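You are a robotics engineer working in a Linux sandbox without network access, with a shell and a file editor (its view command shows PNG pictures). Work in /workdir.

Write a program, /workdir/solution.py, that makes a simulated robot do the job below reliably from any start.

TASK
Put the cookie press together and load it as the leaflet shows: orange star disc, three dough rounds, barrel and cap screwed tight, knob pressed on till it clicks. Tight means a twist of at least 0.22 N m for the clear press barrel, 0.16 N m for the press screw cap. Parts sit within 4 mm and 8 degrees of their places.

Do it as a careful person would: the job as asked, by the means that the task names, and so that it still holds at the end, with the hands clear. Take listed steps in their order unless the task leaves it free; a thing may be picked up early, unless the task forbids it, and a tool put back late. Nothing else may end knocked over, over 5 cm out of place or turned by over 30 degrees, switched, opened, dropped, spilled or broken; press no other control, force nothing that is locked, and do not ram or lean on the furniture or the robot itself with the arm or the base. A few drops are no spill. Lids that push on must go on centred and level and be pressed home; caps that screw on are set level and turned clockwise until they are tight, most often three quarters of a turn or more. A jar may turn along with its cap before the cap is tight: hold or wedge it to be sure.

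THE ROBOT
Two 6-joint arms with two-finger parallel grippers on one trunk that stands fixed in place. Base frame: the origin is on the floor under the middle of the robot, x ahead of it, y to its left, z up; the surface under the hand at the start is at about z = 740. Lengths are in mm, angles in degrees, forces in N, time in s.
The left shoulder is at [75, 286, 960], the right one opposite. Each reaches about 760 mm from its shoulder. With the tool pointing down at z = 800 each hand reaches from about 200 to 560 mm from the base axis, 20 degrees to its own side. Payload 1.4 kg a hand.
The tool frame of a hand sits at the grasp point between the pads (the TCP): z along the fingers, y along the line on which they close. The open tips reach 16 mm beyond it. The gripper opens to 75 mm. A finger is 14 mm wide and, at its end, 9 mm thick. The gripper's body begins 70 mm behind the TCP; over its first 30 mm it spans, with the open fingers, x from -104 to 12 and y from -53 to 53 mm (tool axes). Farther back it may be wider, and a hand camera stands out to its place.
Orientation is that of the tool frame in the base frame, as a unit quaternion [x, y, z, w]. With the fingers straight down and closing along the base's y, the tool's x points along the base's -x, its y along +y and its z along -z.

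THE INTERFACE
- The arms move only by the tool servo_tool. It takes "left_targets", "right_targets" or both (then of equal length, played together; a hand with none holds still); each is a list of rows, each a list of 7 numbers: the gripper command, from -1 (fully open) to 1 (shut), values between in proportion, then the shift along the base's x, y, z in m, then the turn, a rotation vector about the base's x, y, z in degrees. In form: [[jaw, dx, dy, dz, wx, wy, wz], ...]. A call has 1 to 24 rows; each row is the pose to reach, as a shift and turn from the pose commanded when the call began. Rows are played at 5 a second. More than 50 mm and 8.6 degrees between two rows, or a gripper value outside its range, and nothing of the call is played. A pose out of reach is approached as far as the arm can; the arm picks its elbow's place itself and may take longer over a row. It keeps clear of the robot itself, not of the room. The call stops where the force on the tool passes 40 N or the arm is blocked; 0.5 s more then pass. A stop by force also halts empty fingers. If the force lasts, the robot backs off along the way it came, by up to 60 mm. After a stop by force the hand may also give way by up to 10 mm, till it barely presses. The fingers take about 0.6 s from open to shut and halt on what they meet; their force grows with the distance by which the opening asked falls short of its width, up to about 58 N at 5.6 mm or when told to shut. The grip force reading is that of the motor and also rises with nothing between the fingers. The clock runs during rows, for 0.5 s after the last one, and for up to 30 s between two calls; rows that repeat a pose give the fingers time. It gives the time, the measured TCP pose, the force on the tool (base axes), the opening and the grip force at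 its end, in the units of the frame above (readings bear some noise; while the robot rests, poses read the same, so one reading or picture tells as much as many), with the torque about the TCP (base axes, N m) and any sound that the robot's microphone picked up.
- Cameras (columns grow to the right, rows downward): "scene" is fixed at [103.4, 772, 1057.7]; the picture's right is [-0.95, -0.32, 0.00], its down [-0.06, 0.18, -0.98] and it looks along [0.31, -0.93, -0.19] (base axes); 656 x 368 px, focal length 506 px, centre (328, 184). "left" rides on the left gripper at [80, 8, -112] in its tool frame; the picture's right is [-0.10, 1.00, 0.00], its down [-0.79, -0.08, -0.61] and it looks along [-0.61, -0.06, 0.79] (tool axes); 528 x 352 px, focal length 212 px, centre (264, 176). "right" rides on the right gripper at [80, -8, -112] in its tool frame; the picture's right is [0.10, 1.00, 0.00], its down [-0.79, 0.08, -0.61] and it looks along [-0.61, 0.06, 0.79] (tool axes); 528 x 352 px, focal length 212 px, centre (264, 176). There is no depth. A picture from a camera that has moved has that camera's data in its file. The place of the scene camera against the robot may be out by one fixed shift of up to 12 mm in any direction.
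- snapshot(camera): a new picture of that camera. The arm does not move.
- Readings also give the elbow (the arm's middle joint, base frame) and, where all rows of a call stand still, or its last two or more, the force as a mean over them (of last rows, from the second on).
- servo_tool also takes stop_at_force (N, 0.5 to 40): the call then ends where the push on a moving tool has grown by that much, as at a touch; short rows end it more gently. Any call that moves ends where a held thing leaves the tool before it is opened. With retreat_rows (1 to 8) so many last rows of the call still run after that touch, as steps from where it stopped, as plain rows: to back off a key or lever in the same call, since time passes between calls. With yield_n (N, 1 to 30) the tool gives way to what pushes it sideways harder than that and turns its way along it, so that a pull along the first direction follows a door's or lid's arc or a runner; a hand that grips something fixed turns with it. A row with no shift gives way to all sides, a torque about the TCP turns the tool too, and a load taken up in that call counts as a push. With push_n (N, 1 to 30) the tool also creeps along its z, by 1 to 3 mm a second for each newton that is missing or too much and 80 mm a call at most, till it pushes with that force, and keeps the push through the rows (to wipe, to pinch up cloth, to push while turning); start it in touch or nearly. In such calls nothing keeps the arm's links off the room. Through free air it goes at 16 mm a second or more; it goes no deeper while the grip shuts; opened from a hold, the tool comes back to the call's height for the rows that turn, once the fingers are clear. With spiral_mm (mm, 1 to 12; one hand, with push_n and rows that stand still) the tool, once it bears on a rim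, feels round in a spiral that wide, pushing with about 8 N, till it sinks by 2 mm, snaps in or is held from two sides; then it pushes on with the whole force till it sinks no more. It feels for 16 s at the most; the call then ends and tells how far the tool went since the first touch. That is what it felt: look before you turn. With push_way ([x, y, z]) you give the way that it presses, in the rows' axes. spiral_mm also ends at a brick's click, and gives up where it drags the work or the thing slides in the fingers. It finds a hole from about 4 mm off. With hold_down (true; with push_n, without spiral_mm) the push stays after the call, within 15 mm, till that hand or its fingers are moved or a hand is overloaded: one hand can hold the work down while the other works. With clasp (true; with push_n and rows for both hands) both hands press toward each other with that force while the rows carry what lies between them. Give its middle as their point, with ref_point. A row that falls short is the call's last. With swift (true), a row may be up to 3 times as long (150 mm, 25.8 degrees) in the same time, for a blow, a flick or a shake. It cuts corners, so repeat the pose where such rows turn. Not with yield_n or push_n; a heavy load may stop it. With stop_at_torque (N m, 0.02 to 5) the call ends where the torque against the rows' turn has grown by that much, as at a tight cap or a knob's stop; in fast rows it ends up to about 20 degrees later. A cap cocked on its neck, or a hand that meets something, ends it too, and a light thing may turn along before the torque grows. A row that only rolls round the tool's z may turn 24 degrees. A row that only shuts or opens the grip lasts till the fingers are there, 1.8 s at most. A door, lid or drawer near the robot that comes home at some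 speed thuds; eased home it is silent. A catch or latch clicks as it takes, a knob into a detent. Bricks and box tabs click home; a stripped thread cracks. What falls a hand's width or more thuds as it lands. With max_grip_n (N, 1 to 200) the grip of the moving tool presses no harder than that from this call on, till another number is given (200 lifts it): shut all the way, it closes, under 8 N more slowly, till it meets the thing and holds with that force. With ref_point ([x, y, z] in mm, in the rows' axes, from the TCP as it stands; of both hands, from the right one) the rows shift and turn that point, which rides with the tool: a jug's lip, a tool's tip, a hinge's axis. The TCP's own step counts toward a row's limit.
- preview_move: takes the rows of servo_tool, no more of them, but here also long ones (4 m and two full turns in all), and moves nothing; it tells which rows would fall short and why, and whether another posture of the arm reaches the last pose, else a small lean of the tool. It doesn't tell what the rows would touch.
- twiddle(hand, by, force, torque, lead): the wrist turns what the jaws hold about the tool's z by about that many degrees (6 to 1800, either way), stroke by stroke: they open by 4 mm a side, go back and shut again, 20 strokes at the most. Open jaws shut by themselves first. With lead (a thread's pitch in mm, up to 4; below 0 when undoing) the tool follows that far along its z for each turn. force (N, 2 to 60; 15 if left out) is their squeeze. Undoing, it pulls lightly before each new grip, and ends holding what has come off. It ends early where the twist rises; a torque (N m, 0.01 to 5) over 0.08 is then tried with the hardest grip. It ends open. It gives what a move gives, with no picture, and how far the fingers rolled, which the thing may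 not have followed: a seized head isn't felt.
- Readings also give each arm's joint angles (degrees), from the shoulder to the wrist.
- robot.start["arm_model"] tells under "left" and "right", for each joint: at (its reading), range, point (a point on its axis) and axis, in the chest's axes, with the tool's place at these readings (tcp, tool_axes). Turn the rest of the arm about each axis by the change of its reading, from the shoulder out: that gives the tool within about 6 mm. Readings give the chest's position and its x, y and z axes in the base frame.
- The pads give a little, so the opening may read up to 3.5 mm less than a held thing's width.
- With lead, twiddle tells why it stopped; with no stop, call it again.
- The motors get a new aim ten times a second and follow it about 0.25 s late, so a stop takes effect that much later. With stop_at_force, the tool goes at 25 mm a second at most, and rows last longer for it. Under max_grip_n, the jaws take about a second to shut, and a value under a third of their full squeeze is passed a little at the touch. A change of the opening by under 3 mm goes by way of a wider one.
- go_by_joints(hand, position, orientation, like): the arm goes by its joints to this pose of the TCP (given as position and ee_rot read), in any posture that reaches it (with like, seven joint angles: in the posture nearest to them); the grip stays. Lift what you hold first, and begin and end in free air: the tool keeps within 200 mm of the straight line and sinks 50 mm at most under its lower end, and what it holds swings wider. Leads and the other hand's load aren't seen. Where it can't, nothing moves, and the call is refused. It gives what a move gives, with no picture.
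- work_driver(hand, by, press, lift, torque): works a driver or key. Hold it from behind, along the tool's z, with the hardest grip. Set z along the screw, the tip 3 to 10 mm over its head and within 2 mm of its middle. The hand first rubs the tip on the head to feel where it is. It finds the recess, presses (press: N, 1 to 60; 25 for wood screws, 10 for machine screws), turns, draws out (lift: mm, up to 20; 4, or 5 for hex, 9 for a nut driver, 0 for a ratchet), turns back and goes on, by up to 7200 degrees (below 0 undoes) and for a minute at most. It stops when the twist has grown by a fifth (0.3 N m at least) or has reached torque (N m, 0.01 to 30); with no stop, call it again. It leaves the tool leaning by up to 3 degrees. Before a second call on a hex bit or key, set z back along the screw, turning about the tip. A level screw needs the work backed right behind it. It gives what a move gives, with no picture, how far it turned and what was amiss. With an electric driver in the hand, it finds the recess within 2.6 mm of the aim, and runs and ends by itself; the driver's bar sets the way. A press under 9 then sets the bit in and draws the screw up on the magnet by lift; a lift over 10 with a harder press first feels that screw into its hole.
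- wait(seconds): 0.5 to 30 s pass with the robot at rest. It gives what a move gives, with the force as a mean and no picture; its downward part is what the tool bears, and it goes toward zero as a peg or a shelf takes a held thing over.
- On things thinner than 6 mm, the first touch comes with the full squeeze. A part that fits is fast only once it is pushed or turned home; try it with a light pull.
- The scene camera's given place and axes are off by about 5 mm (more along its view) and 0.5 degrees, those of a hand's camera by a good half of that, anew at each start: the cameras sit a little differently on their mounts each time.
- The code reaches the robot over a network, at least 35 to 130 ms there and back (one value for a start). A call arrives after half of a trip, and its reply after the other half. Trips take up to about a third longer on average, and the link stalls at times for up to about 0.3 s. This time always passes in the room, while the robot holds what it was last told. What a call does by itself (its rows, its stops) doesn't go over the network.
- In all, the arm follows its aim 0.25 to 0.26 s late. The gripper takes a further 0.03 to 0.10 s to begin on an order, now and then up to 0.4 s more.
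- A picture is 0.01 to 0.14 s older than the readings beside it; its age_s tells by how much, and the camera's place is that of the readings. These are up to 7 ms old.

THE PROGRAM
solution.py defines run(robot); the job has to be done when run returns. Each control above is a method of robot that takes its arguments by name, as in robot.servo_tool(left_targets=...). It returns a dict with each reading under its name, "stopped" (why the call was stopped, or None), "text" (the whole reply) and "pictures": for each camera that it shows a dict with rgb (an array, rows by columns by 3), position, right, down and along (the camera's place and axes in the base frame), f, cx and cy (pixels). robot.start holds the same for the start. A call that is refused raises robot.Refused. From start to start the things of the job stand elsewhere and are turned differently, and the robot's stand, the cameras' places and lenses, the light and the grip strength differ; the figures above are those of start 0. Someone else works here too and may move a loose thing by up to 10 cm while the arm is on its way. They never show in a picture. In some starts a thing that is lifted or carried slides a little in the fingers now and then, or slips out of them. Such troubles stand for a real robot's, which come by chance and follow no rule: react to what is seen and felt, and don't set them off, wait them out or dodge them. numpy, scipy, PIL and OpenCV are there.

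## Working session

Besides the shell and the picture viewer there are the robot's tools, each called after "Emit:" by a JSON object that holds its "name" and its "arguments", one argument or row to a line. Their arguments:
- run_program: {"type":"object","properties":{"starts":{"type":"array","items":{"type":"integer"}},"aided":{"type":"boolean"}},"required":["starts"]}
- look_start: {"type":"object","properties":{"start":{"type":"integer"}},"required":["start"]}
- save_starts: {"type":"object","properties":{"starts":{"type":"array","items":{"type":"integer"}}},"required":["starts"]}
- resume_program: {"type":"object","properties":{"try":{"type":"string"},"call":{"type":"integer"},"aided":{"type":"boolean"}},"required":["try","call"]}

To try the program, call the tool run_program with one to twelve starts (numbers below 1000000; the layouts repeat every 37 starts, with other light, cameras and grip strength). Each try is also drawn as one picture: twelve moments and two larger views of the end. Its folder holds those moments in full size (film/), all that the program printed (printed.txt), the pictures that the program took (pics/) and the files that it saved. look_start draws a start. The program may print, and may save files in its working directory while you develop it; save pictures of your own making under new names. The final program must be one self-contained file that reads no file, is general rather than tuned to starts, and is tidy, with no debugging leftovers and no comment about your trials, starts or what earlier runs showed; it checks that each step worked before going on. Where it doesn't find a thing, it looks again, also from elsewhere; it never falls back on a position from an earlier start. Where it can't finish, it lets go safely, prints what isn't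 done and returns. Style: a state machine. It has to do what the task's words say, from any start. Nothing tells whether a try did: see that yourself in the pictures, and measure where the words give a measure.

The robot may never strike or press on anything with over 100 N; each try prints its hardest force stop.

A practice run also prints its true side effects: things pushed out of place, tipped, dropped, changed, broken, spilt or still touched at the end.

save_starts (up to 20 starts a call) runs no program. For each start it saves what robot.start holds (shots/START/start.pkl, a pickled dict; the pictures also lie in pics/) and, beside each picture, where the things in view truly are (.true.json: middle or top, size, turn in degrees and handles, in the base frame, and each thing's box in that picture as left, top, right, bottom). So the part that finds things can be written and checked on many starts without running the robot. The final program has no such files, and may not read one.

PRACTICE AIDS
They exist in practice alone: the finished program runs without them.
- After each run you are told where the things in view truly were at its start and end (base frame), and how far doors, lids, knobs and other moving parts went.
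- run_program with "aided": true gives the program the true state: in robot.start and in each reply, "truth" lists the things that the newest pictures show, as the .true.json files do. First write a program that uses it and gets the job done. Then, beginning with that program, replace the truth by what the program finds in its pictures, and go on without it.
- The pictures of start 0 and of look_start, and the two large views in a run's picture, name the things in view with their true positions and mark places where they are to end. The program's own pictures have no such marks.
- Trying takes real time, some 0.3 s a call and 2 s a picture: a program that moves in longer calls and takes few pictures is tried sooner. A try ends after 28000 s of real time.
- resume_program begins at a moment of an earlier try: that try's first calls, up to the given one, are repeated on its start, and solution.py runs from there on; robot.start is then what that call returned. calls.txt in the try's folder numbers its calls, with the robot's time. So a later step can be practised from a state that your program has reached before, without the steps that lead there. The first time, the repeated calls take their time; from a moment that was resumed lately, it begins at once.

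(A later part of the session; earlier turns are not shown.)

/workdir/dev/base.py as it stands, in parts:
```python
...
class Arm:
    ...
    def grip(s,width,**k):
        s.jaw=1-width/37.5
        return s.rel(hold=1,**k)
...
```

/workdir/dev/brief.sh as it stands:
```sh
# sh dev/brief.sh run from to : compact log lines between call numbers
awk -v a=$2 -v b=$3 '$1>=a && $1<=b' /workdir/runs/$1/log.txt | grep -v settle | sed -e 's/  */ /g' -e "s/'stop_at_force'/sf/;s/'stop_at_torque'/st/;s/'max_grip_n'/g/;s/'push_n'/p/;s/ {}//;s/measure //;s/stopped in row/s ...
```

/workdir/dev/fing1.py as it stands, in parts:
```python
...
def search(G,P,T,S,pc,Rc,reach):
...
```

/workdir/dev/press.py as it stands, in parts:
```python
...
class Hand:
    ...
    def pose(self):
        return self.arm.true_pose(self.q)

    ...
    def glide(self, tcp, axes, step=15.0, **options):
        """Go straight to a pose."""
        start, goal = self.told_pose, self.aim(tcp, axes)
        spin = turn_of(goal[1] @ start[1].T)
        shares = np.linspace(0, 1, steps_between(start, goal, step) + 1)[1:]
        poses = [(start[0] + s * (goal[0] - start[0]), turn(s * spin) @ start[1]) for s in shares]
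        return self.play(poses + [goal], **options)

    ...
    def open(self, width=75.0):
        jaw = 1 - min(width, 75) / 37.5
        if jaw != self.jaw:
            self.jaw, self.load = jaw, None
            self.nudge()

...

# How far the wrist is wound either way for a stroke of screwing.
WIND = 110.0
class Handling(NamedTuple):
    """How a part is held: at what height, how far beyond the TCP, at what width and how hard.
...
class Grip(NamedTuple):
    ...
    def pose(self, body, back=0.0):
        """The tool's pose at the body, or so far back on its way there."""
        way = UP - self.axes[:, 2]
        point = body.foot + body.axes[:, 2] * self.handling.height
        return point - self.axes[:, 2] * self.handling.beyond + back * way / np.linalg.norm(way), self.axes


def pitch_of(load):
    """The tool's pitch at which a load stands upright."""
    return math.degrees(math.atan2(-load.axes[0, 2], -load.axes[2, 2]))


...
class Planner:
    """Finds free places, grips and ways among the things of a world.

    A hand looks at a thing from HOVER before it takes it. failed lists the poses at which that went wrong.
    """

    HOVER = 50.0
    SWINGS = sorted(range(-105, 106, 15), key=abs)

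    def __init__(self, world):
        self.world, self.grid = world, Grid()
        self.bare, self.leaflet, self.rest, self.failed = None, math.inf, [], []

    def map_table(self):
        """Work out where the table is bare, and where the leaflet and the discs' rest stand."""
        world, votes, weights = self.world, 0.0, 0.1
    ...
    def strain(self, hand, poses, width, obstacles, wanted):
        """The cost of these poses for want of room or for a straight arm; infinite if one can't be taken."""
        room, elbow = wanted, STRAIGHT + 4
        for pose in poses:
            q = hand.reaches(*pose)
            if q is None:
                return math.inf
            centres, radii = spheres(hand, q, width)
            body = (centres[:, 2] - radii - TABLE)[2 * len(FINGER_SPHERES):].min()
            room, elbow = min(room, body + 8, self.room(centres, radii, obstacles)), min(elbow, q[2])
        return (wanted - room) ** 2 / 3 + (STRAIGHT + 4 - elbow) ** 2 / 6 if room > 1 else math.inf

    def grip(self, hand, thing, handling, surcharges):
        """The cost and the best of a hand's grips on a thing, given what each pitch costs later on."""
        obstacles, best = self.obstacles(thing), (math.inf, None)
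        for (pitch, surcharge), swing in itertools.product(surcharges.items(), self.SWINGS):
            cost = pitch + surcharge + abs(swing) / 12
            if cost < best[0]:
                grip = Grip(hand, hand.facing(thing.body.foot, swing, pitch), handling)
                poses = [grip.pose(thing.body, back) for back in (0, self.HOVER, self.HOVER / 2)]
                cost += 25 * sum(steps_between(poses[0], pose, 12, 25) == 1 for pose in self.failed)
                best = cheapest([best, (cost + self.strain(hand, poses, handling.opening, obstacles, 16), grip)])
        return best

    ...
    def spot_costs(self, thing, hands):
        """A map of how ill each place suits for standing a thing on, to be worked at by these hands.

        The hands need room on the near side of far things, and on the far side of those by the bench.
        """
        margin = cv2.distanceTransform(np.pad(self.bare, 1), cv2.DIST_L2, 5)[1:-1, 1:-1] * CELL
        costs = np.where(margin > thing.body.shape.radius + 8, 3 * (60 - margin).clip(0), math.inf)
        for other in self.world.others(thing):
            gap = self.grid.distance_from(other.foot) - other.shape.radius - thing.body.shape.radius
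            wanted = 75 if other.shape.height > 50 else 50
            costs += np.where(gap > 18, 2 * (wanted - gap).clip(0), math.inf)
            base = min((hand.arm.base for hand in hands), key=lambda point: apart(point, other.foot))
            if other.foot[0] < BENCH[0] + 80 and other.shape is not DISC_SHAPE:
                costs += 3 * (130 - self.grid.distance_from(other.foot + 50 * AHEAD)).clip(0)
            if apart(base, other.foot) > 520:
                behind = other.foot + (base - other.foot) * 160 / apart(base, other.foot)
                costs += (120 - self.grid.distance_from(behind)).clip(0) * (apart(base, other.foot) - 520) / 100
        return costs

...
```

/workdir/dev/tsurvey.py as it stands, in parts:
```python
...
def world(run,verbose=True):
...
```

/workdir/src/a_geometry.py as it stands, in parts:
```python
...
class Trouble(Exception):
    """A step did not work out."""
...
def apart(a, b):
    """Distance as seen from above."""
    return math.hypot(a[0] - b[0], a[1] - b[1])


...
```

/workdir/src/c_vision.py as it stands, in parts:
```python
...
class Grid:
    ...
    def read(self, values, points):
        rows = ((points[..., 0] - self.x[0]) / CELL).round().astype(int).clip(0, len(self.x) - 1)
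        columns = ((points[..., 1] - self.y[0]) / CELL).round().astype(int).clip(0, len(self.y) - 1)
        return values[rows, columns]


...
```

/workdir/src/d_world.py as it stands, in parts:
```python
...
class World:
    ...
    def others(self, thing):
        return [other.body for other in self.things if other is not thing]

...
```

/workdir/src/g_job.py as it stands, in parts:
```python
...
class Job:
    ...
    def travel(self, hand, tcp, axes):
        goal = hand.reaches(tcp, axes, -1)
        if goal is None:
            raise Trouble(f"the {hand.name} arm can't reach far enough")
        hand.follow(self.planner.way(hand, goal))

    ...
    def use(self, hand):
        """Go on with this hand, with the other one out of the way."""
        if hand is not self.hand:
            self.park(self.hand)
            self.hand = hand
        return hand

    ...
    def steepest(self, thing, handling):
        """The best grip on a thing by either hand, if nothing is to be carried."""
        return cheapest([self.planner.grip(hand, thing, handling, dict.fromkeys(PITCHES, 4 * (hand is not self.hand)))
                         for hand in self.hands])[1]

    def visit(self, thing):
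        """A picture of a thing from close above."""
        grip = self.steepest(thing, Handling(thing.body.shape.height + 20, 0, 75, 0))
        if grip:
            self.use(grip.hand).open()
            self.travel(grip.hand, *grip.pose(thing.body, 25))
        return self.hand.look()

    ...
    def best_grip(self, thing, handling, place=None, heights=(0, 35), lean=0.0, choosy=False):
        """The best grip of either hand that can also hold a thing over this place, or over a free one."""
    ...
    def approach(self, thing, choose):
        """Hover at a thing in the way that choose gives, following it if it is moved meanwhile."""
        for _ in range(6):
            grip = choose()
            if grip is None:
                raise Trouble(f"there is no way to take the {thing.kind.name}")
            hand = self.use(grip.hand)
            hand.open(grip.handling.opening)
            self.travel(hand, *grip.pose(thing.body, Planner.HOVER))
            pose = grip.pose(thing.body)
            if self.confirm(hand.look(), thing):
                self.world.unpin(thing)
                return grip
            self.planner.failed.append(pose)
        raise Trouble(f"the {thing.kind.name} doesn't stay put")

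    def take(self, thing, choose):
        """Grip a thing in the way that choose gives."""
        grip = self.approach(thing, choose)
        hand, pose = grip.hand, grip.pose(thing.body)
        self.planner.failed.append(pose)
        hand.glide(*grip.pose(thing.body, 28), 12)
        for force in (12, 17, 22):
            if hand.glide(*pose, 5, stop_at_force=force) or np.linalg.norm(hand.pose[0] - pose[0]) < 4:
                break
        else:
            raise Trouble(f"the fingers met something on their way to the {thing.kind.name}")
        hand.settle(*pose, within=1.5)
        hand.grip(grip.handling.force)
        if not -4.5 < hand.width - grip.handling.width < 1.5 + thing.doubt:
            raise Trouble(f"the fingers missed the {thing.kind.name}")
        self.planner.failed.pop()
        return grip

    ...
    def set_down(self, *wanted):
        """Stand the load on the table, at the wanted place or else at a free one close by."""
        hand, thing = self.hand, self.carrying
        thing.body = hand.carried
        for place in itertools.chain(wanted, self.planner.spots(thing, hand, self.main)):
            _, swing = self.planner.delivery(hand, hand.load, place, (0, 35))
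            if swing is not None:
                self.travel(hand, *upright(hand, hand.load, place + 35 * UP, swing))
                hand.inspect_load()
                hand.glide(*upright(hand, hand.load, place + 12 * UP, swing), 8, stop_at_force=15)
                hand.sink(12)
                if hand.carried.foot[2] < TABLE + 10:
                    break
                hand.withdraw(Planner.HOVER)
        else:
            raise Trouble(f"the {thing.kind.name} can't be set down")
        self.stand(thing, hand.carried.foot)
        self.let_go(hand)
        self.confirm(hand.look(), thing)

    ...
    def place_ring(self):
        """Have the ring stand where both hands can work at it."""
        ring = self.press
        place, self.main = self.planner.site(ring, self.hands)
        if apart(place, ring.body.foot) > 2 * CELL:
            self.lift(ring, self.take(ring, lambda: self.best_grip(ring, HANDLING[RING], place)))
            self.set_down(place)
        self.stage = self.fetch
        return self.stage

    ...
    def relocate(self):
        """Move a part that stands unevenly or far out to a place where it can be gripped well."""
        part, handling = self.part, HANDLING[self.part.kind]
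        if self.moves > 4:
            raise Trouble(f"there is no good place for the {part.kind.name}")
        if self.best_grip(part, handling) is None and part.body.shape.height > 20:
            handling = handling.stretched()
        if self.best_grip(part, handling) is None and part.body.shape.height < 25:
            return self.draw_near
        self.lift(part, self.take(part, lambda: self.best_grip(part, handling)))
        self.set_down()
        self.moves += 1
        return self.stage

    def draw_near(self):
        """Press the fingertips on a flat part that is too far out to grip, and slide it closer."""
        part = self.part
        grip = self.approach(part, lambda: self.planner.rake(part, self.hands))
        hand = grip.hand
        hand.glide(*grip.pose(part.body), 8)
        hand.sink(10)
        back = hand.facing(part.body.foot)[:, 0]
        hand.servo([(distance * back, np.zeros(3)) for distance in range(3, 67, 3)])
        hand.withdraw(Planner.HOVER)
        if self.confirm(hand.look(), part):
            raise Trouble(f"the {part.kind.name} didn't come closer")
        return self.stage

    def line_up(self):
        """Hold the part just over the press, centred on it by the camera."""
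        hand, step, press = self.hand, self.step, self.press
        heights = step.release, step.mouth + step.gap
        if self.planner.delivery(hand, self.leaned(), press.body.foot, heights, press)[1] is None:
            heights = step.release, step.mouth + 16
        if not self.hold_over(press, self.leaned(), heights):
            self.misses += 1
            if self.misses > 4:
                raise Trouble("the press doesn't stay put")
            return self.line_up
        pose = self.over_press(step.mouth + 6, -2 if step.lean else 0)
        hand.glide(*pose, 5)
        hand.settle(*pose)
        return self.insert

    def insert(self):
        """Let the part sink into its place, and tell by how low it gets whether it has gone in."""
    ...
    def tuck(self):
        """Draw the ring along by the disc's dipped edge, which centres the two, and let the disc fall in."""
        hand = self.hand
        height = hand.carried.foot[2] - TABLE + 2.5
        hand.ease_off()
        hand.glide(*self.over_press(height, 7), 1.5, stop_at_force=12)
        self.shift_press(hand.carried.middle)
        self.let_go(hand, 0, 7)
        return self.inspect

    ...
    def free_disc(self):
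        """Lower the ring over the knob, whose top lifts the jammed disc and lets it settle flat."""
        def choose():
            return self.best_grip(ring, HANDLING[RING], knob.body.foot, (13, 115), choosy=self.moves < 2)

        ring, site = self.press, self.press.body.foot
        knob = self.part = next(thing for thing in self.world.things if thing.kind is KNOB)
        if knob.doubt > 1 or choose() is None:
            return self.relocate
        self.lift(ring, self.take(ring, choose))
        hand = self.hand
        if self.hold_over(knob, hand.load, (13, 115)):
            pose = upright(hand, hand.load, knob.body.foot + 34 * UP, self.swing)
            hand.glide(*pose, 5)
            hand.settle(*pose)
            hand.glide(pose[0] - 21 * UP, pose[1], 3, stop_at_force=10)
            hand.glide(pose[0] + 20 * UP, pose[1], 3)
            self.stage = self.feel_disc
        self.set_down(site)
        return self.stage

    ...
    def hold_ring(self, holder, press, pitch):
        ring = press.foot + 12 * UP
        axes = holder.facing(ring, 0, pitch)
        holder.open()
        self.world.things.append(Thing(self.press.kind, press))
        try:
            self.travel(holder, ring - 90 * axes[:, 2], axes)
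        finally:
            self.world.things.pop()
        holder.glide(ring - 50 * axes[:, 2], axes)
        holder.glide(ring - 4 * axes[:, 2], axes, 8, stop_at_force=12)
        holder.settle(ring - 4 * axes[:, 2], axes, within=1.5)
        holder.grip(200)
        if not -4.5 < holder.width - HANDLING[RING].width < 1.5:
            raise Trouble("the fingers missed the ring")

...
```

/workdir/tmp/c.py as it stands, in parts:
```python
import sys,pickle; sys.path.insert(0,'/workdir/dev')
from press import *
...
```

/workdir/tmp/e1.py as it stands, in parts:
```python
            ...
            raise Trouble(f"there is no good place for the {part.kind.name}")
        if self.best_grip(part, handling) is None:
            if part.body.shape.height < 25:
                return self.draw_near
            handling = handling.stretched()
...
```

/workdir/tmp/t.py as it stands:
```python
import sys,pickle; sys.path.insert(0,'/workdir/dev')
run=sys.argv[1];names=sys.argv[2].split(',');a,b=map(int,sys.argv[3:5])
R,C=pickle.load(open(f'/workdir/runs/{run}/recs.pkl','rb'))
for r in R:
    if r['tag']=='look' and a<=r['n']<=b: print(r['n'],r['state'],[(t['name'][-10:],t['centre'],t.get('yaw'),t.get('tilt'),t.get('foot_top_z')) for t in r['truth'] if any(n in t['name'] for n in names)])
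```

```bash
cd /workdir; python3 tmp/t.py 050_start32 "foot ring" 225 290 | cut -c1-100; python3 tmp/c.py 050_start32 248 263 | cut -c1-170; python3 tmp/c.py 050_start33 33 39 | cut -c1-200;  python3 tmp/t.py 050_start33 "orange" 30 50 | cut -c1-120
```

```text
230 tighten [(' foot ring', [338.0, -64.0, 752.0], -91.0, 0, [740.0, 764.0])]
234 relocate [(' foot ring', [338.0, -64.0, 752.0], -91.0, 0, [740.0, 764.0])]
240 relocate [(' foot ring', [346.0, -76.0, 752.0], -91.0, 0, [740.0, 764.0])]
244 relocate [(' foot ring', [346.0, -76.0, 752.0], -91.0, 0, [740.0, 764.0])]
251 relocate [(' foot ring', [346.0, -76.0, 752.0], -91.0, 0, [740.0, 764.0])]
255 fetch [(' foot ring', [346.0, -76.0, 752.0], -91.0, 0, [740.0, 764.0])]
259 fetch [(' foot ring', [346.0, -76.0, 752.0], -91.0, 0, [740.0, 764.0])]
263 line_up [(' foot ring', [346.0, -76.0, 752.0], -91.0, 0, [740.0, 764.0])]
265 recover [(' foot ring', [346.0, -76.0, 752.0], -91.0, 0, [740.0, 764.0])]
272 recover [(' foot ring', [346.0, -76.0, 752.0], -91.0, 0, [740.0, 764.0])]
275 recover [(' foot ring', [346.0, -76.0, 752.0], -91.0, 0, [740.0, 764.0])]
278 fetch [(' foot ring', [346.0, -76.0, 752.0], -91.0, 0, [740.0, 764.0])]
283 fetch [(' foot ring', [346.0, -76.0, 752.0], -91.0, 0, [740.0, 764.0])]
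287 line_up [(' foot ring', [346.0, -76.0, 752.0], -91.0, 0, [740.0, 764.0])]
248 relocate servo_tool l {} 1 [0. 0. 5.] [280.7 190.  767. ] [ 18.7   8.4   0.  156.4  -6.4  66.7 -52.5] [ 1.4  0.4 -1.4] None {}
249 relocate servo_tool l {} 1 [0. 0. 0.] [280.3 190.5 766.8] [ 18.6   8.4   0.  156.4  -6.3  66.7 -52.7] [ 1.1  0.1 -0.6] None {}
250 relocate servo_tool l {} 6 [-4.4 13.9 47.8] [272.5 207.7 813.3] [ 15.   -6.4   0.  153.6  13.8  66.1 -56.4] [-0.1 -0.6  0.5] None {}
251 relocate snapshot r {'camera': 'left'}   None None None None {'taken': ''}
252 fetch servo_tool l {} 15 [-46.1 186.4 184.8] [229.1 392.9 997.5] [-25.8  -8.5   0.  108.3  79.2  91.7  -6.5] [ 0.9 -0.1 -1.2] None {}
253 fetch servo_tool r {} 1 [0. 0. 0.] [ 226.  -382.7 1005. ] [-25.7  -6.    0.  105.3  84.1  91.2   1.1] [0.1 0.8 0.3] None {}
254 fetch servo_tool r {} 19 [ 283.8  306.3 -188.9] [508.6 -76.4 819.8] [26.6 58.8  0.  52.5 57.1 90.7  1.1] [ 0.5 -1.9 -0.6] None {}
255 fetch snapshot r {'camera': 'right'}   None None None None {'taken': ''}
256 fetch servo_tool r {} 4 [  4.3   1.1 -25.5] [512.8 -74.5 794.3] [26.6 61.6  0.  53.  53.7 90.7  1.1] [-0.7  0.   0.5] None {}
257 fetch servo_tool r {'stop_at_force': 12} 7 [  3.4   1.  -27.7] [516.  -73.2 766. ] [26.6 64.9  0.  53.  50.4 90.7  1.1] [0.9 0.8 1.9] None {}
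258 fetch servo_tool r {'max_grip_n': 15} 2 [0. 0. 0.] [516.7 -73.7 764.2] [26.6 65.8  0.  51.6 51.4 90.9  1.2] [-0.3  0.6 -0.3] None {}
259 fetch snapshot r {'camera': 'right'}   None None None None {'taken': ''}
260 fetch servo_tool r {} 3 [-0.  -0.1 11.9] [514.  -74.9 768.8] [26.5 64.8  0.  52.5 51.7 90.8  1.1] [ 1.5  1.1 -2.1] None {}
261 fetch servo_tool r {} 5 [-3.7 -1.8 47.3] [510.1 -76.9 817.9] [26.5 59.   0.  52.4 56.7 90.8  1.1] [-6.4 -2.7 -1.3] None {}
262 line_up servo_tool r {} 11 [-170.3    3.9   85.7] [344.  -72.4 908.5] [38.9 20.5  0.  95.7 52.2 90.4  0.4] [ 0.9  0.4 -0.3] None {}
263 line_up snapshot r {'camera': 'right'}   None None None None {'taken': ''}
33 fetch snapshot r {'camera': 'right'}   None None None None {'taken': ''}
34 fetch servo_tool r {} 4 [  1.2   5.6 -26.9] [406.1 104.2 809.1] [49.3 56.7  0.  59.7 44.2 97.9 32.5] [-1.5 -1.8  0.6] None {}
35 fetch servo_tool r {'stop_at_force': 12} 7 [  5.5   1.6 -27.8] [411.2 107.7 781.7] [49.2 60.   0.  59.8 40.4 97.9 32.5] [ 1.1 -0.9  1.3] None {}
36 fetch servo_tool r {} 4 [ 0.4 -1.9 -0.4] [410.9 105.9 779. ] [49.2 60.   0.  60.4 39.8 98.  31.9] [ 1.1  1.  -0.2] None {}
37 fetch servo_tool r {} 4 [ 0.7 -0.1  2.3] [411.1 105.7 780.7] [49.1 60.   0.  60.1 40.4 98.  32.4] [0.5 0.8 0.3] None {}
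38 fetch servo_tool r {'max_grip_n': 25} 2 [0. 0. 0.] [413.4 107.1 785.5] [49.  59.6  0.  59.9 40.4 98.  32.3] [0.4 1.  1.2] None {}
39 recover servo_tool r {} 1 [0. 0. 0.] [413.4 107.3 785.6] [49.  59.6  0.  59.9 40.3 98.  32.3] [0.3 1.5 0.7] None {}
30 survey [(' star disc', [421.0, 99.0, 760.0], -78.0, 0, [758.0, 763.0])]
33 fetch [(' star disc', [421.0, 99.0, 760.0], -78.0, 0, [758.0, 763.0])]
43 recover [(' star disc', [422.0, 104.0, 760.0], -76.0, 0, [758.0, 763.0])]
46 fetch [(' star disc', [422.0, 104.0, 760.0], -76.0, 0, [758.0, 763.0])]
50 fetch [(' star disc', [426.0, 108.0, 761.0], -88.0, 1, [758.0, 763.0])]
```

```bash
cd /workdir; python3 tmp/c.py 050_start32 230 243 | cut -c1-190; sh dev/brief.sh 050_start32 228 252 150; python3 dev/show.py full 050_start32 234 240
```

```text
230 tighten snapshot r {'camera': 'right'}   None None None None {'taken': ''}
231 relocate servo_tool r {} 16 [-115.2 -310.5  114.4] [ 225.8 -382.7 1005.1] [-25.7  -6.    0.  105.3  84.2  91.2   1.1] [ 1.5 -0.3 -0.1] None {}
232 relocate servo_tool l {} 1 [0. 0. 0.] [226.9 394.4 999.6] [-26.4  -9.    0.  108.3  79.5  91.9  -6.6] [-0.3  0.2 -0.6] None {}
233 relocate servo_tool l {} 19 [  25.  -415.8 -178.3] [253.2 -20.9 825. ] [ 57.7  15.8   0.  127.8   5.2  82.5 -17.9] [-0.3  1.3  0. ] None {}
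234 relocate snapshot r {'camera': 'left'}   None None None None {'taken': ''}
235 relocate servo_tool l {} 4 [ -0.5  -7.4 -24.7] [252.6 -28.1 799.7] [ 58.4  20.9   0.  128.2  -0.4  82.6 -17.6] [0.1 1.6 0.2] None {}
236 relocate servo_tool l {'stop_at_force': 12} 7 [  1.7  -7.8 -26.2] [263.8 -48.1 787.7] [ 58.7  25.4   0.  127.1  -7.4  83.2 -17.5] [-1.3 -0.3 -0.1] stopped in row 7 (left hand): the force
237 relocate servo_tool l {'stop_at_force': 17} 6 [ -9.5  12.2 -14.2] [252.6 -33.6 773.4] [ 58.9  26.4   0.  128.   -5.5  83.1 -17.1] [0.3 0.8 0.4] None {}
238 relocate servo_tool l {} 4 [ 1.7 -2.3  0.1] [253.5 -36.  773.9] [ 58.8  26.6   0.  127.7  -5.6  82.7 -17.1] [0.8 0.  0.9] None {}
239 relocate servo_tool l {'max_grip_n': 15} 2 [0. 0. 0.] [253.9 -36.1 773. ] [ 58.8  26.8   0.  127.8  -6.   82.8 -17.2] [ 0.7 -0.1  0.6] None {}
240 relocate snapshot r {'camera': 'left'}   None None None None {'taken': ''}
241 relocate servo_tool l {} 4 [ 0.1  0.3 12. ] [252.3 -32.9 780.9] [ 58.8  25.    0.  127.7  -3.6  82.8 -17.2] [-0.2  0.1 -0.4] None {}
242 relocate servo_tool l {} 4 [-0.9 10.7 40.5] [250.9 -22.6 821.1] [ 58.1  16.6   0.  127.5   5.1  82.5 -17.8] [ 0.   0.2 -1.9] None {}
243 relocate servo_tool l {} 15 [ 28.  215.7 -19.3] [280.9 190.6 806.2] [ 19.   -2.5   0.  153.    8.1  67.5 -52.4] [ 0.4 -1.3  0.4] None {}
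228 t389 . r tcp [342.1 -62.6 839.7] yaw40 F [1.1 0.2 0.8] Tz -0.01 w 72.3 
229 t391 . r tcp [340.3 -64. 884.6] yaw41 F [-0.1 0.1 -0.9] Tz -0.05 w 72.3 
230 t391 press True q0.44 [341.7 -62.4 740. ] moved [-0.7 -0.1 0. ] true [338, -64, 752] y-91 T0 z740 
230 t391 FETCH cocoa round
230 t391 RELOCATE cocoa round
234 t403 cocoa round True q0.69 [261.2 -27. 739.9] moved [-0.5 -0.5 0. ] true [257, -27, 752] y66 T0 z740 
236 t407 . l {sf: 12} tcp [269.6 -35.4 780.3] yaw-73 F [-1.3 -0.3 -0.1] Tz -0.01 w 64.0 stop 7 (left hand): the force on the tool changed by as much a
239 t413 . l {g: 15} tcp [259.6 -23.3 766.3] yaw-73 F [ 0.7 -0.1 0.6] Tz 0.02 w 38.6 
246 t423 . l {p: 5.0} foot [279.9 194.8 740.1] yaw-70 F [-0.8 0.4 3. ] Tz 0.0 w 38.6 
247 t424 . l {p: 5.0} foot [282.9 192.1 739.7] yaw-70 F [-1.6 -0.3 6.9] Tz 0.02 w 38.3 
247 t424 SUNK cocoa round to -0.3 want 0
251 t428 cocoa round True q0.64 [282.5 191.6 740. ] moved [0.4 0.1 0. ] true [279, 191, 752] y69 T0 z740 
251 t428 FETCH cocoa round
```

View /workdir/tmp/m.png

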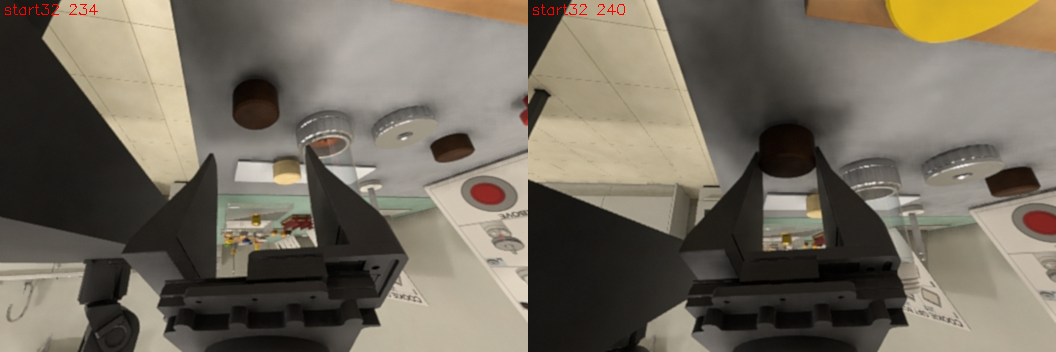

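```bash
cd /workdir; grep -H "force on the tool changed\|stop_at_force.*stopped" runs/035*/log.txt runs/037*/log.txt runs/047*/log.txt runs/050*/log.txt | sed -e 's/  */ /g;s/runs\///;s/\/log.txt//' | cut -c1-120; cat runs/047*/log.txt runs/050*/log.txt | python3 -c "
import sys,re,numpy as np
L=sys.stdin.read().split('\n');E=[];Z=[]
for a,b in zip(L,L[1:]):
    m=re.search(r'settle \[(.*?)\] -> \[(.*?)\]',a)
    if m and 'max_grip' in b: E.append([float(x) for x in m[1].split()]);Z.append([float(x) for x in m[2].split()])
E=np.array(E);Z=np.array(Z);print(len(E),np.percentile(E,[0,1,50,99,100],axis=0),np.percentile(Z,[0,1,50,99,100],axis=0))"
```

```text
037_start13:410 t685 . r {'stop_at_force': 12} tcp [ 665.7 -117.3 775.9] yaw17 F [-4.8 -1. 0.9] Tz -0.08 w 74.8 stopped 
050_start32:236 t407 . l {'stop_at_force': 12} tcp [269.6 -35.4 780.3] yaw-73 F [-1.3 -0.3 -0.1] Tz -0.01 w 64.0 stopped
435 [[-2.6   -2.8   -4.1  ]
 [-2.066 -1.7   -2.466]
 [ 0.1    0.     0.3  ]
 [ 2.698  2.366  3.8  ]
 [ 3.2    2.8    5.8  ]] [[-1.4   -1.6   -1.5  ]
 [-1.2   -1.2   -1.4  ]
 [ 0.1    0.1    0.   ]
 [ 1.466  1.4    2.098]
 [ 2.9    1.5    4.9  ]]
```

```bash
cd /workdir; sh dev/brief.sh 050_start32 44 76 140; python3 tmp/t.py 050_start32 "orange" 44 120 | cut -c1-100; python3 tmp/t.py 047_start8 "orange" 44 120 | cut -c1-100
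```

```text
47 t82 INSERT orange disc
48 t84 . r {p: 5.0} foot [334.2 -63.3 766.7] yaw41 F [-1.2 -0.8 0.6] Tz -0.01 w 46.5 
49 t85 . r {p: 5.0} foot [334.3 -63. 765.4] yaw41 F [-1.6 -0.8 2.6] Tz -0.05 w 46.5 
49 t85 SUNK orange disc to 25.4 want 25
49 t85 TUCK orange disc
58 t95 INSPECT orange disc
61 t97 press True q0.43 [335.9 -62.3 740. ] moved [-6.4 -6.7 0. ] true [330, -63, 752] y-91 T0 z740 
61 t97 filling orange disc
61 t97 FEEL_DISC orange disc
65 t107 . r {p: 5.0} tcp [336.5 -61.4 778.8] yaw-5 F [-1. -0.9 5. ] Tz -0.01 w 18.2 
66 t108 . r {p: 5.0} tcp [336.9 -61.8 778.7] yaw-4 F [0.8 0.3 5.1] Tz -0.06 w 18.2 
70 t117 . r {p: 5.0} tcp [335.2 -62.2 778.5] yaw86 F [-0.6 -1.4 3.1] Tz 0.01 w 18.3 
71 t118 . r {p: 5.0} tcp [335.4 -62.4 778.2] yaw86 F [-0.8 -1.1 4.4] Tz 0.04 w 18.2 
73 t121 TROUBLE the disc doesn't lie flat
73 t121 RECOVER orange disc
61 inspect [(' star disc', [332.0, -61.0, 755.0], -53.0, 29, [742.0, 769.0])]
78 recover [(' star disc', [332.0, -61.0, 755.0], -55.0, 23, [743.0, 766.0])]
82 relocate [(' star disc', [332.0, -61.0, 755.0], -55.0, 23, [743.0, 766.0])]
86 relocate [(' star disc', [332.0, -61.0, 755.0], -55.0, 23, [743.0, 766.0])]
90 relocate [(' star disc', [332.0, -61.0, 755.0], -55.0, 23, [743.0, 766.0])]
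98 relocate [(' star disc', [332.0, -61.0, 755.0], -55.0, 23, [743.0, 766.0])]
101 free_disc [(' star disc', [332.0, -61.0, 755.0], -55.0, 23, [743.0, 766.0])]
106 free_disc [(' star disc', [333.0, -60.0, 755.0], -56.0, 24, [743.0, 767.0])]
110 free_disc [(' star disc', [521.0, 14.0, 873.0], -35.0, 24, [861.0, 885.0])]
119 free_disc [(' star disc', [332.0, -62.0, 795.0], -60.0, 1, [792.0, 798.0])]
62 inspect [(' star disc', [375.0, 20.0, 755.0], -144.0, 16, [744.0, 765.0])]
79 recover [(' star disc', [375.0, 20.0, 754.0], -145.0, 15, [744.0, 764.0])]
81 free_disc [(' star disc', [375.0, 20.0, 754.0], -145.0, 15, [744.0, 764.0])]
86 free_disc [(' star disc', [375.0, 20.0, 754.0], -145.0, 15, [744.0, 764.0])]
90 free_disc [(' star disc', [458.0, 35.0, 872.0], -77.0, 16, [862.0, 882.0])]
99 free_disc [(' star disc', [376.0, 16.0, 793.0], -148.0, 1, [790.0, 796.0])]
106 free_disc [(' star disc', [373.0, 18.0, 750.0], -148.0, 0, [748.0, 753.0])]
```

```bash
cd /workdir; python3 - <<'E'
import sys; sys.path.insert(0,'dev'); from ed import *
sub(G,"""        for force in (12, 17, 22):
            if hand.glide(*pose, 5, stop_at_force=force) or np.linalg.norm(hand.pose[0] - pose[0]) < 4:
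                break
        else:
            raise Trouble""","""        hand.glide(*pose, 5)
        if np.linalg.norm(hand.pose[0] - pose[0]) > 9:
            raise Trouble""")
sub(G,", 8, stop_at_force=15)",", 6)")
sub(G,", 1.5, stop_at_force=12)",", 1.5)")
sub(G,", 3, stop_at_force=10)",", 3)")
sub(G,", axes, 8, stop_at_force=12)",", axes, 5)")
sub(F,"""        return point - self.axes[:, 2] * self.handling.beyond + back * way / np.linalg.norm(way), self.axes
""","""        return point - self.axes[:, 2] * self.handling.beyond + back * way / np.linalg.norm(way), self.axes

    def lookout(self, body):
        \"\"\"The pose from which to look at the body first; by the bench, the camera has to see past its edge.\"\"\"
        tcp, axes = self.pose(body, HOVER)
        return tcp + max(0, BENCH[0] + 75 - body.foot[0]) * AHEAD, axes
""")
sub(F,"""# How far the wrist is wound""","""# How far back a hand stands to look at a thing before it takes it.
HOVER = 50.0

# How far the wrist is wound""")
sub(F,"""    A hand looks at a thing from HOVER before it takes it. failed lists the poses at which that went wrong.
    \"\"\"

    HOVER = 50.0
""","""    failed lists the poses at which a grip went wrong.
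    \"\"\"

""")
sub(F,"poses = [grip.pose(thing.body, back) for back in (0, self.HOVER, self.HOVER / 2)]","poses = [grip.pose(thing.body), grip.lookout(thing.body), grip.pose(thing.body, HOVER / 2)]")
sub(F,"self.HOVER","HOVER",0)
sub(G,"self.travel(hand, *grip.pose(thing.body, Planner.HOVER))","self.travel(hand, *grip.lookout(thing.body))")
sub(G,"Planner.HOVER","HOVER",0)
sub(G,"""        grip = self.steepest(thing, Handling(thing.body.shape.height + 20, 0, 75, 0))
        if grip:
            self.use(grip.hand).open()
            self.travel(grip.hand, *grip.pose(thing.body, 25))
""","""        grip = self.steepest(thing, Handling(thing.body.shape.height - 5, 0, 75, 0))
        if grip:
            self.use(grip.hand).open()
            self.travel(grip.hand, *grip.lookout(thing.body))
""")
sub(F,"/ 6 if room > 1 else","/ 6 if room > wanted / 3 else")
sub(F,"""        for other in self.world.others(thing):
            gap = self""","""        costs += 6 * (BENCH[0] + 90 - self.grid.x[:, None]).clip(0)
        for other in self.world.others(thing):
            gap = self""")
sub(G,"""        if apart(place, ring.body.foot) > 2 * CELL:
            self.lift""","""        if apart(place, ring.body.foot) > 2 * CELL:
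            if self.best_grip(ring, HANDLING[RING], place) is None:
                self.part = ring
                return self.relocate
            self.lift""")
sub(G,"""        if self.best_grip(part, handling) is None and part.body.shape.height < 25:
            return self.draw_near
""","""        if self.best_grip(part, handling) is None:
            return self.make_room
""")
sub(G,"""    def draw_near(self):
""","""    def make_room(self):
        \"\"\"Get at a part that can't be gripped, by moving a tall neighbour or else by sliding it.\"\"\"
        for thing in self.world.things:
            if thing.kind in (BARREL, PLUNGER) and 0 < apart(thing.body.foot, self.part.body.foot) < 130:
                if self.best_grip(thing, HANDLING[thing.kind]):
                    self.part = thing
                    return self.relocate
        if self.part.body.shape.height > 25:
            raise Trouble(f"there is no way to take the {self.part.kind.name}")
        return self.draw_near

    def draw_near(self):
""")
E
grep -n "visit\|steepest" src/g_job.py
```

```text
108:    def steepest(self, thing, handling):
113:    def visit(self, thing):
115:        grip = self.steepest(thing, Handling(thing.body.shape.height - 5, 0, 75, 0))
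421:        view = self.visit(press)
566:        self.confirm(self.visit(self.press), self.press)
585:            self.confirm(self.visit(thing), thing)
587:            self.confirm(self.visit(self.press), self.press)
```

```bash
cd /workdir; ls; ls src dev; wc -l src/*; cat dev/build.sh; cat dev/stub.py
```

```text
dev
pics
runs
shots
solution.py
src
start0
tmp
dev:
__pycache__
ba0.py
bare.py
base.py
brief.sh
build.sh
cal0.py
col0.py
depth.py
ed.py
fing0.py
fing1.py
fit0.py
fit1.py
fit2.py
harness.py
kin.py
kin0.py
lag.py
mont.py
press.py
prof.py
replay.py
rz.py
seq.py
show.py
stub.py
sum.sh
sum2.sh
tdough.py
tdough2.py
tfill.py
tinsp.py
tload.py
tplan.py
tplan2.py
truecam.py
truths.py
tsurvey.py
xarm.py

src:
a_geometry.py
b_shapes.py
c_vision.py
d_world.py
e_hands.py
f_plan.py
g_job.py
  144 src/a_geometry.py
  150 src/b_shapes.py
  258 src/c_vision.py
  177 src/d_world.py
  223 src/e_hands.py
  290 src/f_plan.py
  603 src/g_job.py
 1845 total
cd /workdir; cat src/[a-z]_*.py > dev/press.py
import sys; sys.path.insert(0,'/workdir/dev')
from harness import go
def run(robot): go(robot)
```

```bash
cd /workdir; cat src/a_geometry.py src/b_shapes.py
```

```text
"""Put the cookie press together and load it, with two arms and their hand cameras.

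Lengths are in mm and angles in degrees. A pose is a point and a matrix whose columns are the
tool's axes. The arms' readings are somewhat off, so the program fits their errors to the parts
it sees, and lines each carried part up with the press in one and the same picture.
"""
import contextlib
import copy
import itertools
import math
from collections import Counter
from typing import NamedTuple

import cv2
import numpy as np
from scipy.spatial.transform import Rotation

TABLE = 740.0
AHEAD, LEFT, UP = np.eye(3)
DOWN = np.diag([-1.0, 1.0, -1.0])


class Trouble(Exception):
    """A step did not work out."""


# ---------------------------------------------------------------- geometry

def turn(vector):
    """The rotation matrix of a rotation vector."""
    x, y, z = (math.radians(v) for v in vector)
    angle = math.sqrt(x * x + y * y + z * z) + 1e-12
    cross = np.array([[0, -z, y], [z, 0, -x], [-y, x, 0]]) / angle
    return np.eye(3) + math.sin(angle) * cross + (1 - math.cos(angle)) * cross @ cross


def turn_of(matrix):
    return Rotation.from_matrix(matrix).as_rotvec(degrees=True)


def attitude(yaw, pitch=0.0):
    """Tool axes with the fingers pitched from straight down toward the direction yaw."""
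    return turn([0, 0, yaw]) @ turn([0, -pitch, 0]) @ DOWN


def bearing(vector):
    return math.degrees(math.atan2(vector[1], vector[0]))


def apart(a, b):
    """Distance as seen from above."""
    return math.hypot(a[0] - b[0], a[1] - b[1])


def about(axis, angle):
    """A rotation about x, y or z."""
    c, s = math.cos(math.radians(angle)), math.sin(math.radians(angle))
    rows = ([[1, 0, 0], [0, c, -s], [0, s, c]], [[c, 0, s], [0, 1, 0], [-s, 0, c]],
            [[c, -s, 0], [s, c, 0], [0, 0, 1]])
    return np.array(rows[axis])


class Kinematics:
    """One arm's links, and the errors that lie between its readings and its true pose.

    The errors are a shift and a lean of its base, six joint offsets and the sag of three joints.
    """

    LOW = np.array([-148.0, -88, 2, -88, 2, -118])
    HIGH = np.array([173.0, 118, 160, 88, 178, 118])
    UPPER, FORE, FORE_UP, WRIST, HAND, HAND_OUT = 264.0, 245.0, 60.0, 74.05, 166.3, 44.05
    USUAL = np.array([0.0] * 12 + [0.04, 0.05, 0.45])
    SPREAD = np.array([6, 6, 4, 0.6, 0.6, 0.1] + [0.8, 1, 1, 1.5, 1.5, 1.5] + [0.04, 0.12, 0.25])

    def __init__(self, side):
        self.side = side
        self.base = np.array([60.0, 300.0 * side, 960.0])
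        self.errors = self.USUAL.copy()

    def chain(self, q):
        """Tool point, tool axes and the places of the joints for these joint angles."""
        s = self.side
        plane = about(2, -s * q[0])
        shoulder = self.base + plane[:, 0] * 20
        elbow = shoulder + plane @ about(1, q[1])[:, 2] * self.UPPER
        fore = plane @ about(1, q[1] + q[2] - 90)
        wrist = elbow + fore @ [self.FORE, 0, self.FORE_UP]
        link = fore @ about(1, q[3])
        knuckle = wrist + link[:, 0] * self.WRIST
        axes = (link @ about(2, s * (q[4] - 90)) @ about(0, -s * q[5]))[:, ::-1] * [-1, 1, 1]
        tcp = knuckle + axes @ [self.HAND_OUT, 0, self.HAND]
        return tcp, axes, (shoulder, elbow, wrist, knuckle)

    def joints(self, tcp, axes):
        """The inverse of chain; None out of reach."""
        s = self.side
        knuckle = tcp - axes @ [self.HAND_OUT, 0, self.HAND] - self.base
        heading = bearing(knuckle)
        local = about(2, -heading) @ axes
        swing = math.degrees(math.asin(max(-1, min(1, local[1, 2]))))
        pitch = math.atan2(-local[2, 2], local[0, 2])
        out = math.hypot(knuckle[0], knuckle[1]) - 20 - self.WRIST * math.cos(pitch)
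        up = knuckle[2] + self.WRIST * math.sin(pitch)
        span, fore = math.hypot(out, up), math.hypot(self.FORE, self.FORE_UP)
        if not 60 < span < self.UPPER + fore:
            return None
        lift = math.acos((self.UPPER**2 + span**2 - fore**2) / (2 * self.UPPER * span))
        upper = math.atan2(out, up) - lift
        lower = math.atan2(self.FORE_UP, self.FORE) - math.atan2(
            up - self.UPPER * math.cos(upper), out - self.UPPER * math.sin(upper))
        rest = (about(1, math.degrees(pitch)) @ about(2, swing)).T @ local[:, 1]
        return np.array([-s * heading, math.degrees(upper), math.degrees(lower - upper) + 90,
                         math.degrees(pitch - lower), 90 + s * swing, -s * bearing(rest[1:])])

    def true_pose(self, q, errors=None):
        errors = self.errors if errors is None else errors
        _, axes, (shoulder, elbow, wrist, knuckle) = self.chain(q)
        weights = [(14.0, (shoulder + elbow) / 2), (10.0, (elbow + wrist) / 2),
                   (6.0, knuckle), (9.0, knuckle + axes[:, 2] * 75)]
        outward = (shoulder - self.base) / 20
        bent = q + errors[6:12]
        for k, joint in enumerate((shoulder, elbow, wrist)):
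            moment = sum(weight * (at - joint) for weight, at in weights[k:]) @ outward / 1000
            bent[k + 1] += errors[12 + k] * moment
        tcp, axes, _ = self.chain(bent)
        lean = turn(errors[3:6])
        return self.base + errors[:3] + lean @ (tcp - self.base), lean @ axes

    def solve(self, tcp, axes, rounds=3):
        """The joint readings at which the tool truly has this pose; None out of reach."""
        aim, aim_axes = tcp, axes
        for _ in range(rounds):
            q = self.joints(aim, aim_axes)
            if q is None:
                return None
            got, got_axes = self.true_pose(q)
            aim, aim_axes = aim + tcp - got, axes @ got_axes.T @ aim_axes
        return self.joints(aim, aim_axes)

    def slack(self, q):
        """How far the joints are from their limits."""
        return -90.0 if q is None else float(min((q - self.LOW).min(), (self.HIGH - q).min()))


# ---------------------------------------------------------------- the parts

class Shape:
    """A body of revolution, with heights counted from its foot.

    solids are tubes (inner radius, outer radius, from, to), rims the circles (radius, height)
    that show as edges, and walls the see-through tubes.
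    """

    def __init__(self, solids, rims, walls=()):
        self.solids, self.rims, self.walls = list(solids), list(rims), list(walls)
        self.radius = max(tube[1] for tube in self.solids)
        self.height = max(tube[3] for tube in self.solids)

    def stacked(self, other, height):
        def raised(tubes):
            return [(a, b, low + height, high + height) for a, b, low, high in tubes]
        return Shape(self.solids + raised(other.solids),
                     self.rims + [(r, z + height) for r, z in other.rims],
                     self.walls + raised(other.walls))


class Body:
    """A shape at a place."""

    def __init__(self, shape, foot, axes=np.eye(3)):
        self.shape, self.foot, self.axes = shape, np.array(foot, float), axes

    @property
    def middle(self):
        return self.foot + self.axes[:, 2] * self.shape.height / 2

    @property
    def tilt(self):
        return math.degrees(math.acos(min(1, self.axes[2, 2])))

    def moved(self, twist):
        """Shifted by the twist's first half and turned about the middle by its second."""
        rotation = turn(twist[3:])
        foot = self.middle + twist[:3] + rotation @ (self.foot - self.middle)
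        return Body(self.shape, foot, rotation @ self.axes)

    def placed(self, origin, axes):
        """This body, given in a frame at that pose, in the frame around it."""
        return Body(self.shape, origin + axes @ self.foot, axes @ self.axes)

    def within(self, origin, axes):
        return Body(self.shape, (self.foot - origin) @ axes, axes.T @ self.axes)

    def circle(self, radius, height, count):
        angles = np.arange(count) * 2 * np.pi / count
        outward = np.column_stack([np.cos(angles), np.sin(angles), 0 * angles])
        return self.foot + (radius * outward + height * UP) @ self.axes.T

    def columns(self):
        """Upright cylinders (x, y, radius, top) that enclose the body."""
        lean = math.sin(math.radians(self.tilt))
        points = [(self.foot + height * self.axes[:, 2], radius)
                  for _, radius, low, high in self.shape.solids for height in (low, high)[lean < 0.1:]]
        return [(x, y, radius, z + radius * lean) for (x, y, z), radius in points]

    def hides(self, points, eye):
        start = (points - self.foot) @ self.axes
        ray = (eye - self.foot) @ self.axes - start + 1e-6
        nearest = -(start * ray)[:, :2].sum(1) / (ray[:, :2] ** 2).sum(1)
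        hidden = np.zeros(len(points), bool)
        for inner, outer, low, high in self.shape.solids:
            ends = np.sort((np.array([[low + 1], [high - 1]]) - start[:, 2]) / ray[:, 2], 0).clip(0, 1)
            along = np.vstack([ends, nearest.clip(*ends)])
            off = np.linalg.norm(start[:, :2] + along[..., None] * ray[:, :2], axis=2)
            hidden |= (ends[1] > ends[0]) & (off[2] < outer - 1) & (off[:2].max(0) > inner + 1)
        return hidden

    def contour(self, eye):
        """Points on the edges that show from the eye, and the edges' directions there."""
        axis, points, tangents = self.axes[:, 2], [], []
        for radius, height in self.shape.rims:
            circle = self.circle(radius, height, int(16 + 1.4 * radius))
            points.append(circle)
            tangents.append(np.cross(axis, circle - self.foot) / radius)
        x, y, _ = (eye - self.foot) @ self.axes
        for _, radius, low, high in self.shape.solids + self.shape.walls:
            if high - low > 8 and math.hypot(x, y) > 2 * radius:
                heights = np.arange(low + 2.5, high - 2, 3.5)[:, None]
                for side in (-1, 1):
                    angle = math.atan2(y, x) + side * math.acos(radius / math.hypot(x, y))
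                    offset = self.axes @ [radius * math.cos(angle), radius * math.sin(angle), 0]
                    points.append(self.foot + offset + heights * axis)
                    tangents.append(0 * heights + axis)
        points, tangents = np.vstack(points), np.vstack(tangents)
        shows = ~self.hides(points, eye)
        return points[shows], tangents[shows]


def _kind(name, d): return next((k for k in VIVID + PLAIN if k.name == name), None) or (lambda k: (k.__dict__.update(d), k)[1])(Kind.__new__(Kind))  # DEV
class Kind:
    """A sort of part and how it looks.

    marks are the level circles by which it is first spotted. Its colour, taken on the circle
    patch if it has one, is log(red / green), log(green / blue) and log brightness, all against
    the table's. It stands this high above the table, give or take the doubt.
    """

    def __init__(self, name, shape, marks, patch=None, colour=(0, 0, 0), shade=0.3, stands=0.0, doubt=0.2):
        self.name, self.shape, self.marks, self.patch = name, shape, marks, patch
        self.colour = np.float32(colour)
        self.spread = np.float32([*(0.06 + 0.25 * np.abs(colour[:2])), shade])
        self.level, self.doubt = TABLE + stands, doubt

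    def __reduce__(self): return (_kind, (self.name, self.__dict__))  # DEV

    def likeness(self, colours):
        off = (colours - self.colour) ** 2 @ self.spread**-2
        return 1 / (1 + (off / 6) ** 2)

    def topped(self, part, height):
        """The kind that this one becomes with a part put in at that height."""
        radius, z = part.marks[0]
        marks = [(radius, z + height), RING.marks[1]] if part in (BARREL, CAP) else self.marks
        return Kind("press", self.shape.stacked(part.shape, height), marks)


DISC_SHAPE = Shape([(0, 23.5, 0, 5)], [(23.5, 4.4), (23.5, 0.4)])
DISC, BLUE, YELLOW = (
    Kind(name, DISC_SHAPE, [(23.5, 4.4)], (20, 5), colour, stands=18, doubt=0.4)
    for name, colour in (("orange disc", (0.56, 0.7, 0.33)), ("blue disc", (-0.4, -0.47, 0)),
                         ("yellow disc", (0.15, 1.05, 0.32))))
ROUND_SHAPE = Shape([(0, 19.5, 0, 24)], [(19.4, 22.3), (19.4, 2)])
COCOA, VANILLA = (
    Kind(name, ROUND_SHAPE, [(19.3, 23)], (12, 24), colour, stands=2, doubt=4)
    for name, colour in (("cocoa round", (0.31, 0.28, -0.67)), ("vanilla round", (0.1, 0.28, 0.32))))
KNOB = Kind("knob", Shape([(0, 11, 0, 14), (0, 18, 14, 24), (0, 14, 24, 28)],
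                          [(11, 0.3), (17.6, 14), (17.7, 24), (13.7, 28)]),
            [(17.7, 24)], (10, 28), (1.03, 0.11, 0.18))
CAP = Kind("cap", Shape([(6, 29, 0, 16)], [(28.5, 15.7), (29, 0.3), (8, 17), (6, 14.5)]),
           [(28.5, 15.7), (7, 16)], (18, 17), (0.02, 0.04, 0), shade=0.5)
RING = Kind("ring", Shape([(24.7, 29, 0, 23), (20, 26, 0, 8)],
                          [(26.2, 24), (24.7, 22), (28.5, 23.3), (29, 0), (20, 7.7)]),
            [(25.5, 23), (28.5, 23.3)], (24, 24), (0.01, 0.04, -0.45), shade=0.8)
PLUNGER = Kind("plunger", Shape([(0, 20.5, 0, 10), (0, 5.5, 10, 78), (0, 4, 78, 90)],
                                [(20.4, 9.6), (20.4, 0.3), (5.5, 10), (5.5, 77.7), (3.7, 89.5)]),
               [(20.4, 9.6)], (14, 10), (0.02, 0.04, 0.28), shade=0.15)
BARREL = Kind("barrel", Shape([(21.3, 24, 0, 13), (21.3, 24, 75, 95)],
                              [(21.6, 94.7), (23.7, 94.7), (23.8, 75), (21.3, 75), (21.2, 13),
                               (24, 13), (24, 1)], [(21.3, 24, 13, 75)]),
              [(22.5, 94.7), (21.2, 13)], (22.6, 95), (0.01, 0.03, 0.2))
VIVID = (DISC, BLUE, YELLOW, KNOB)
PLAIN = (COCOA, COCOA, VANILLA, CAP, RING, PLUNGER, BARREL)
```

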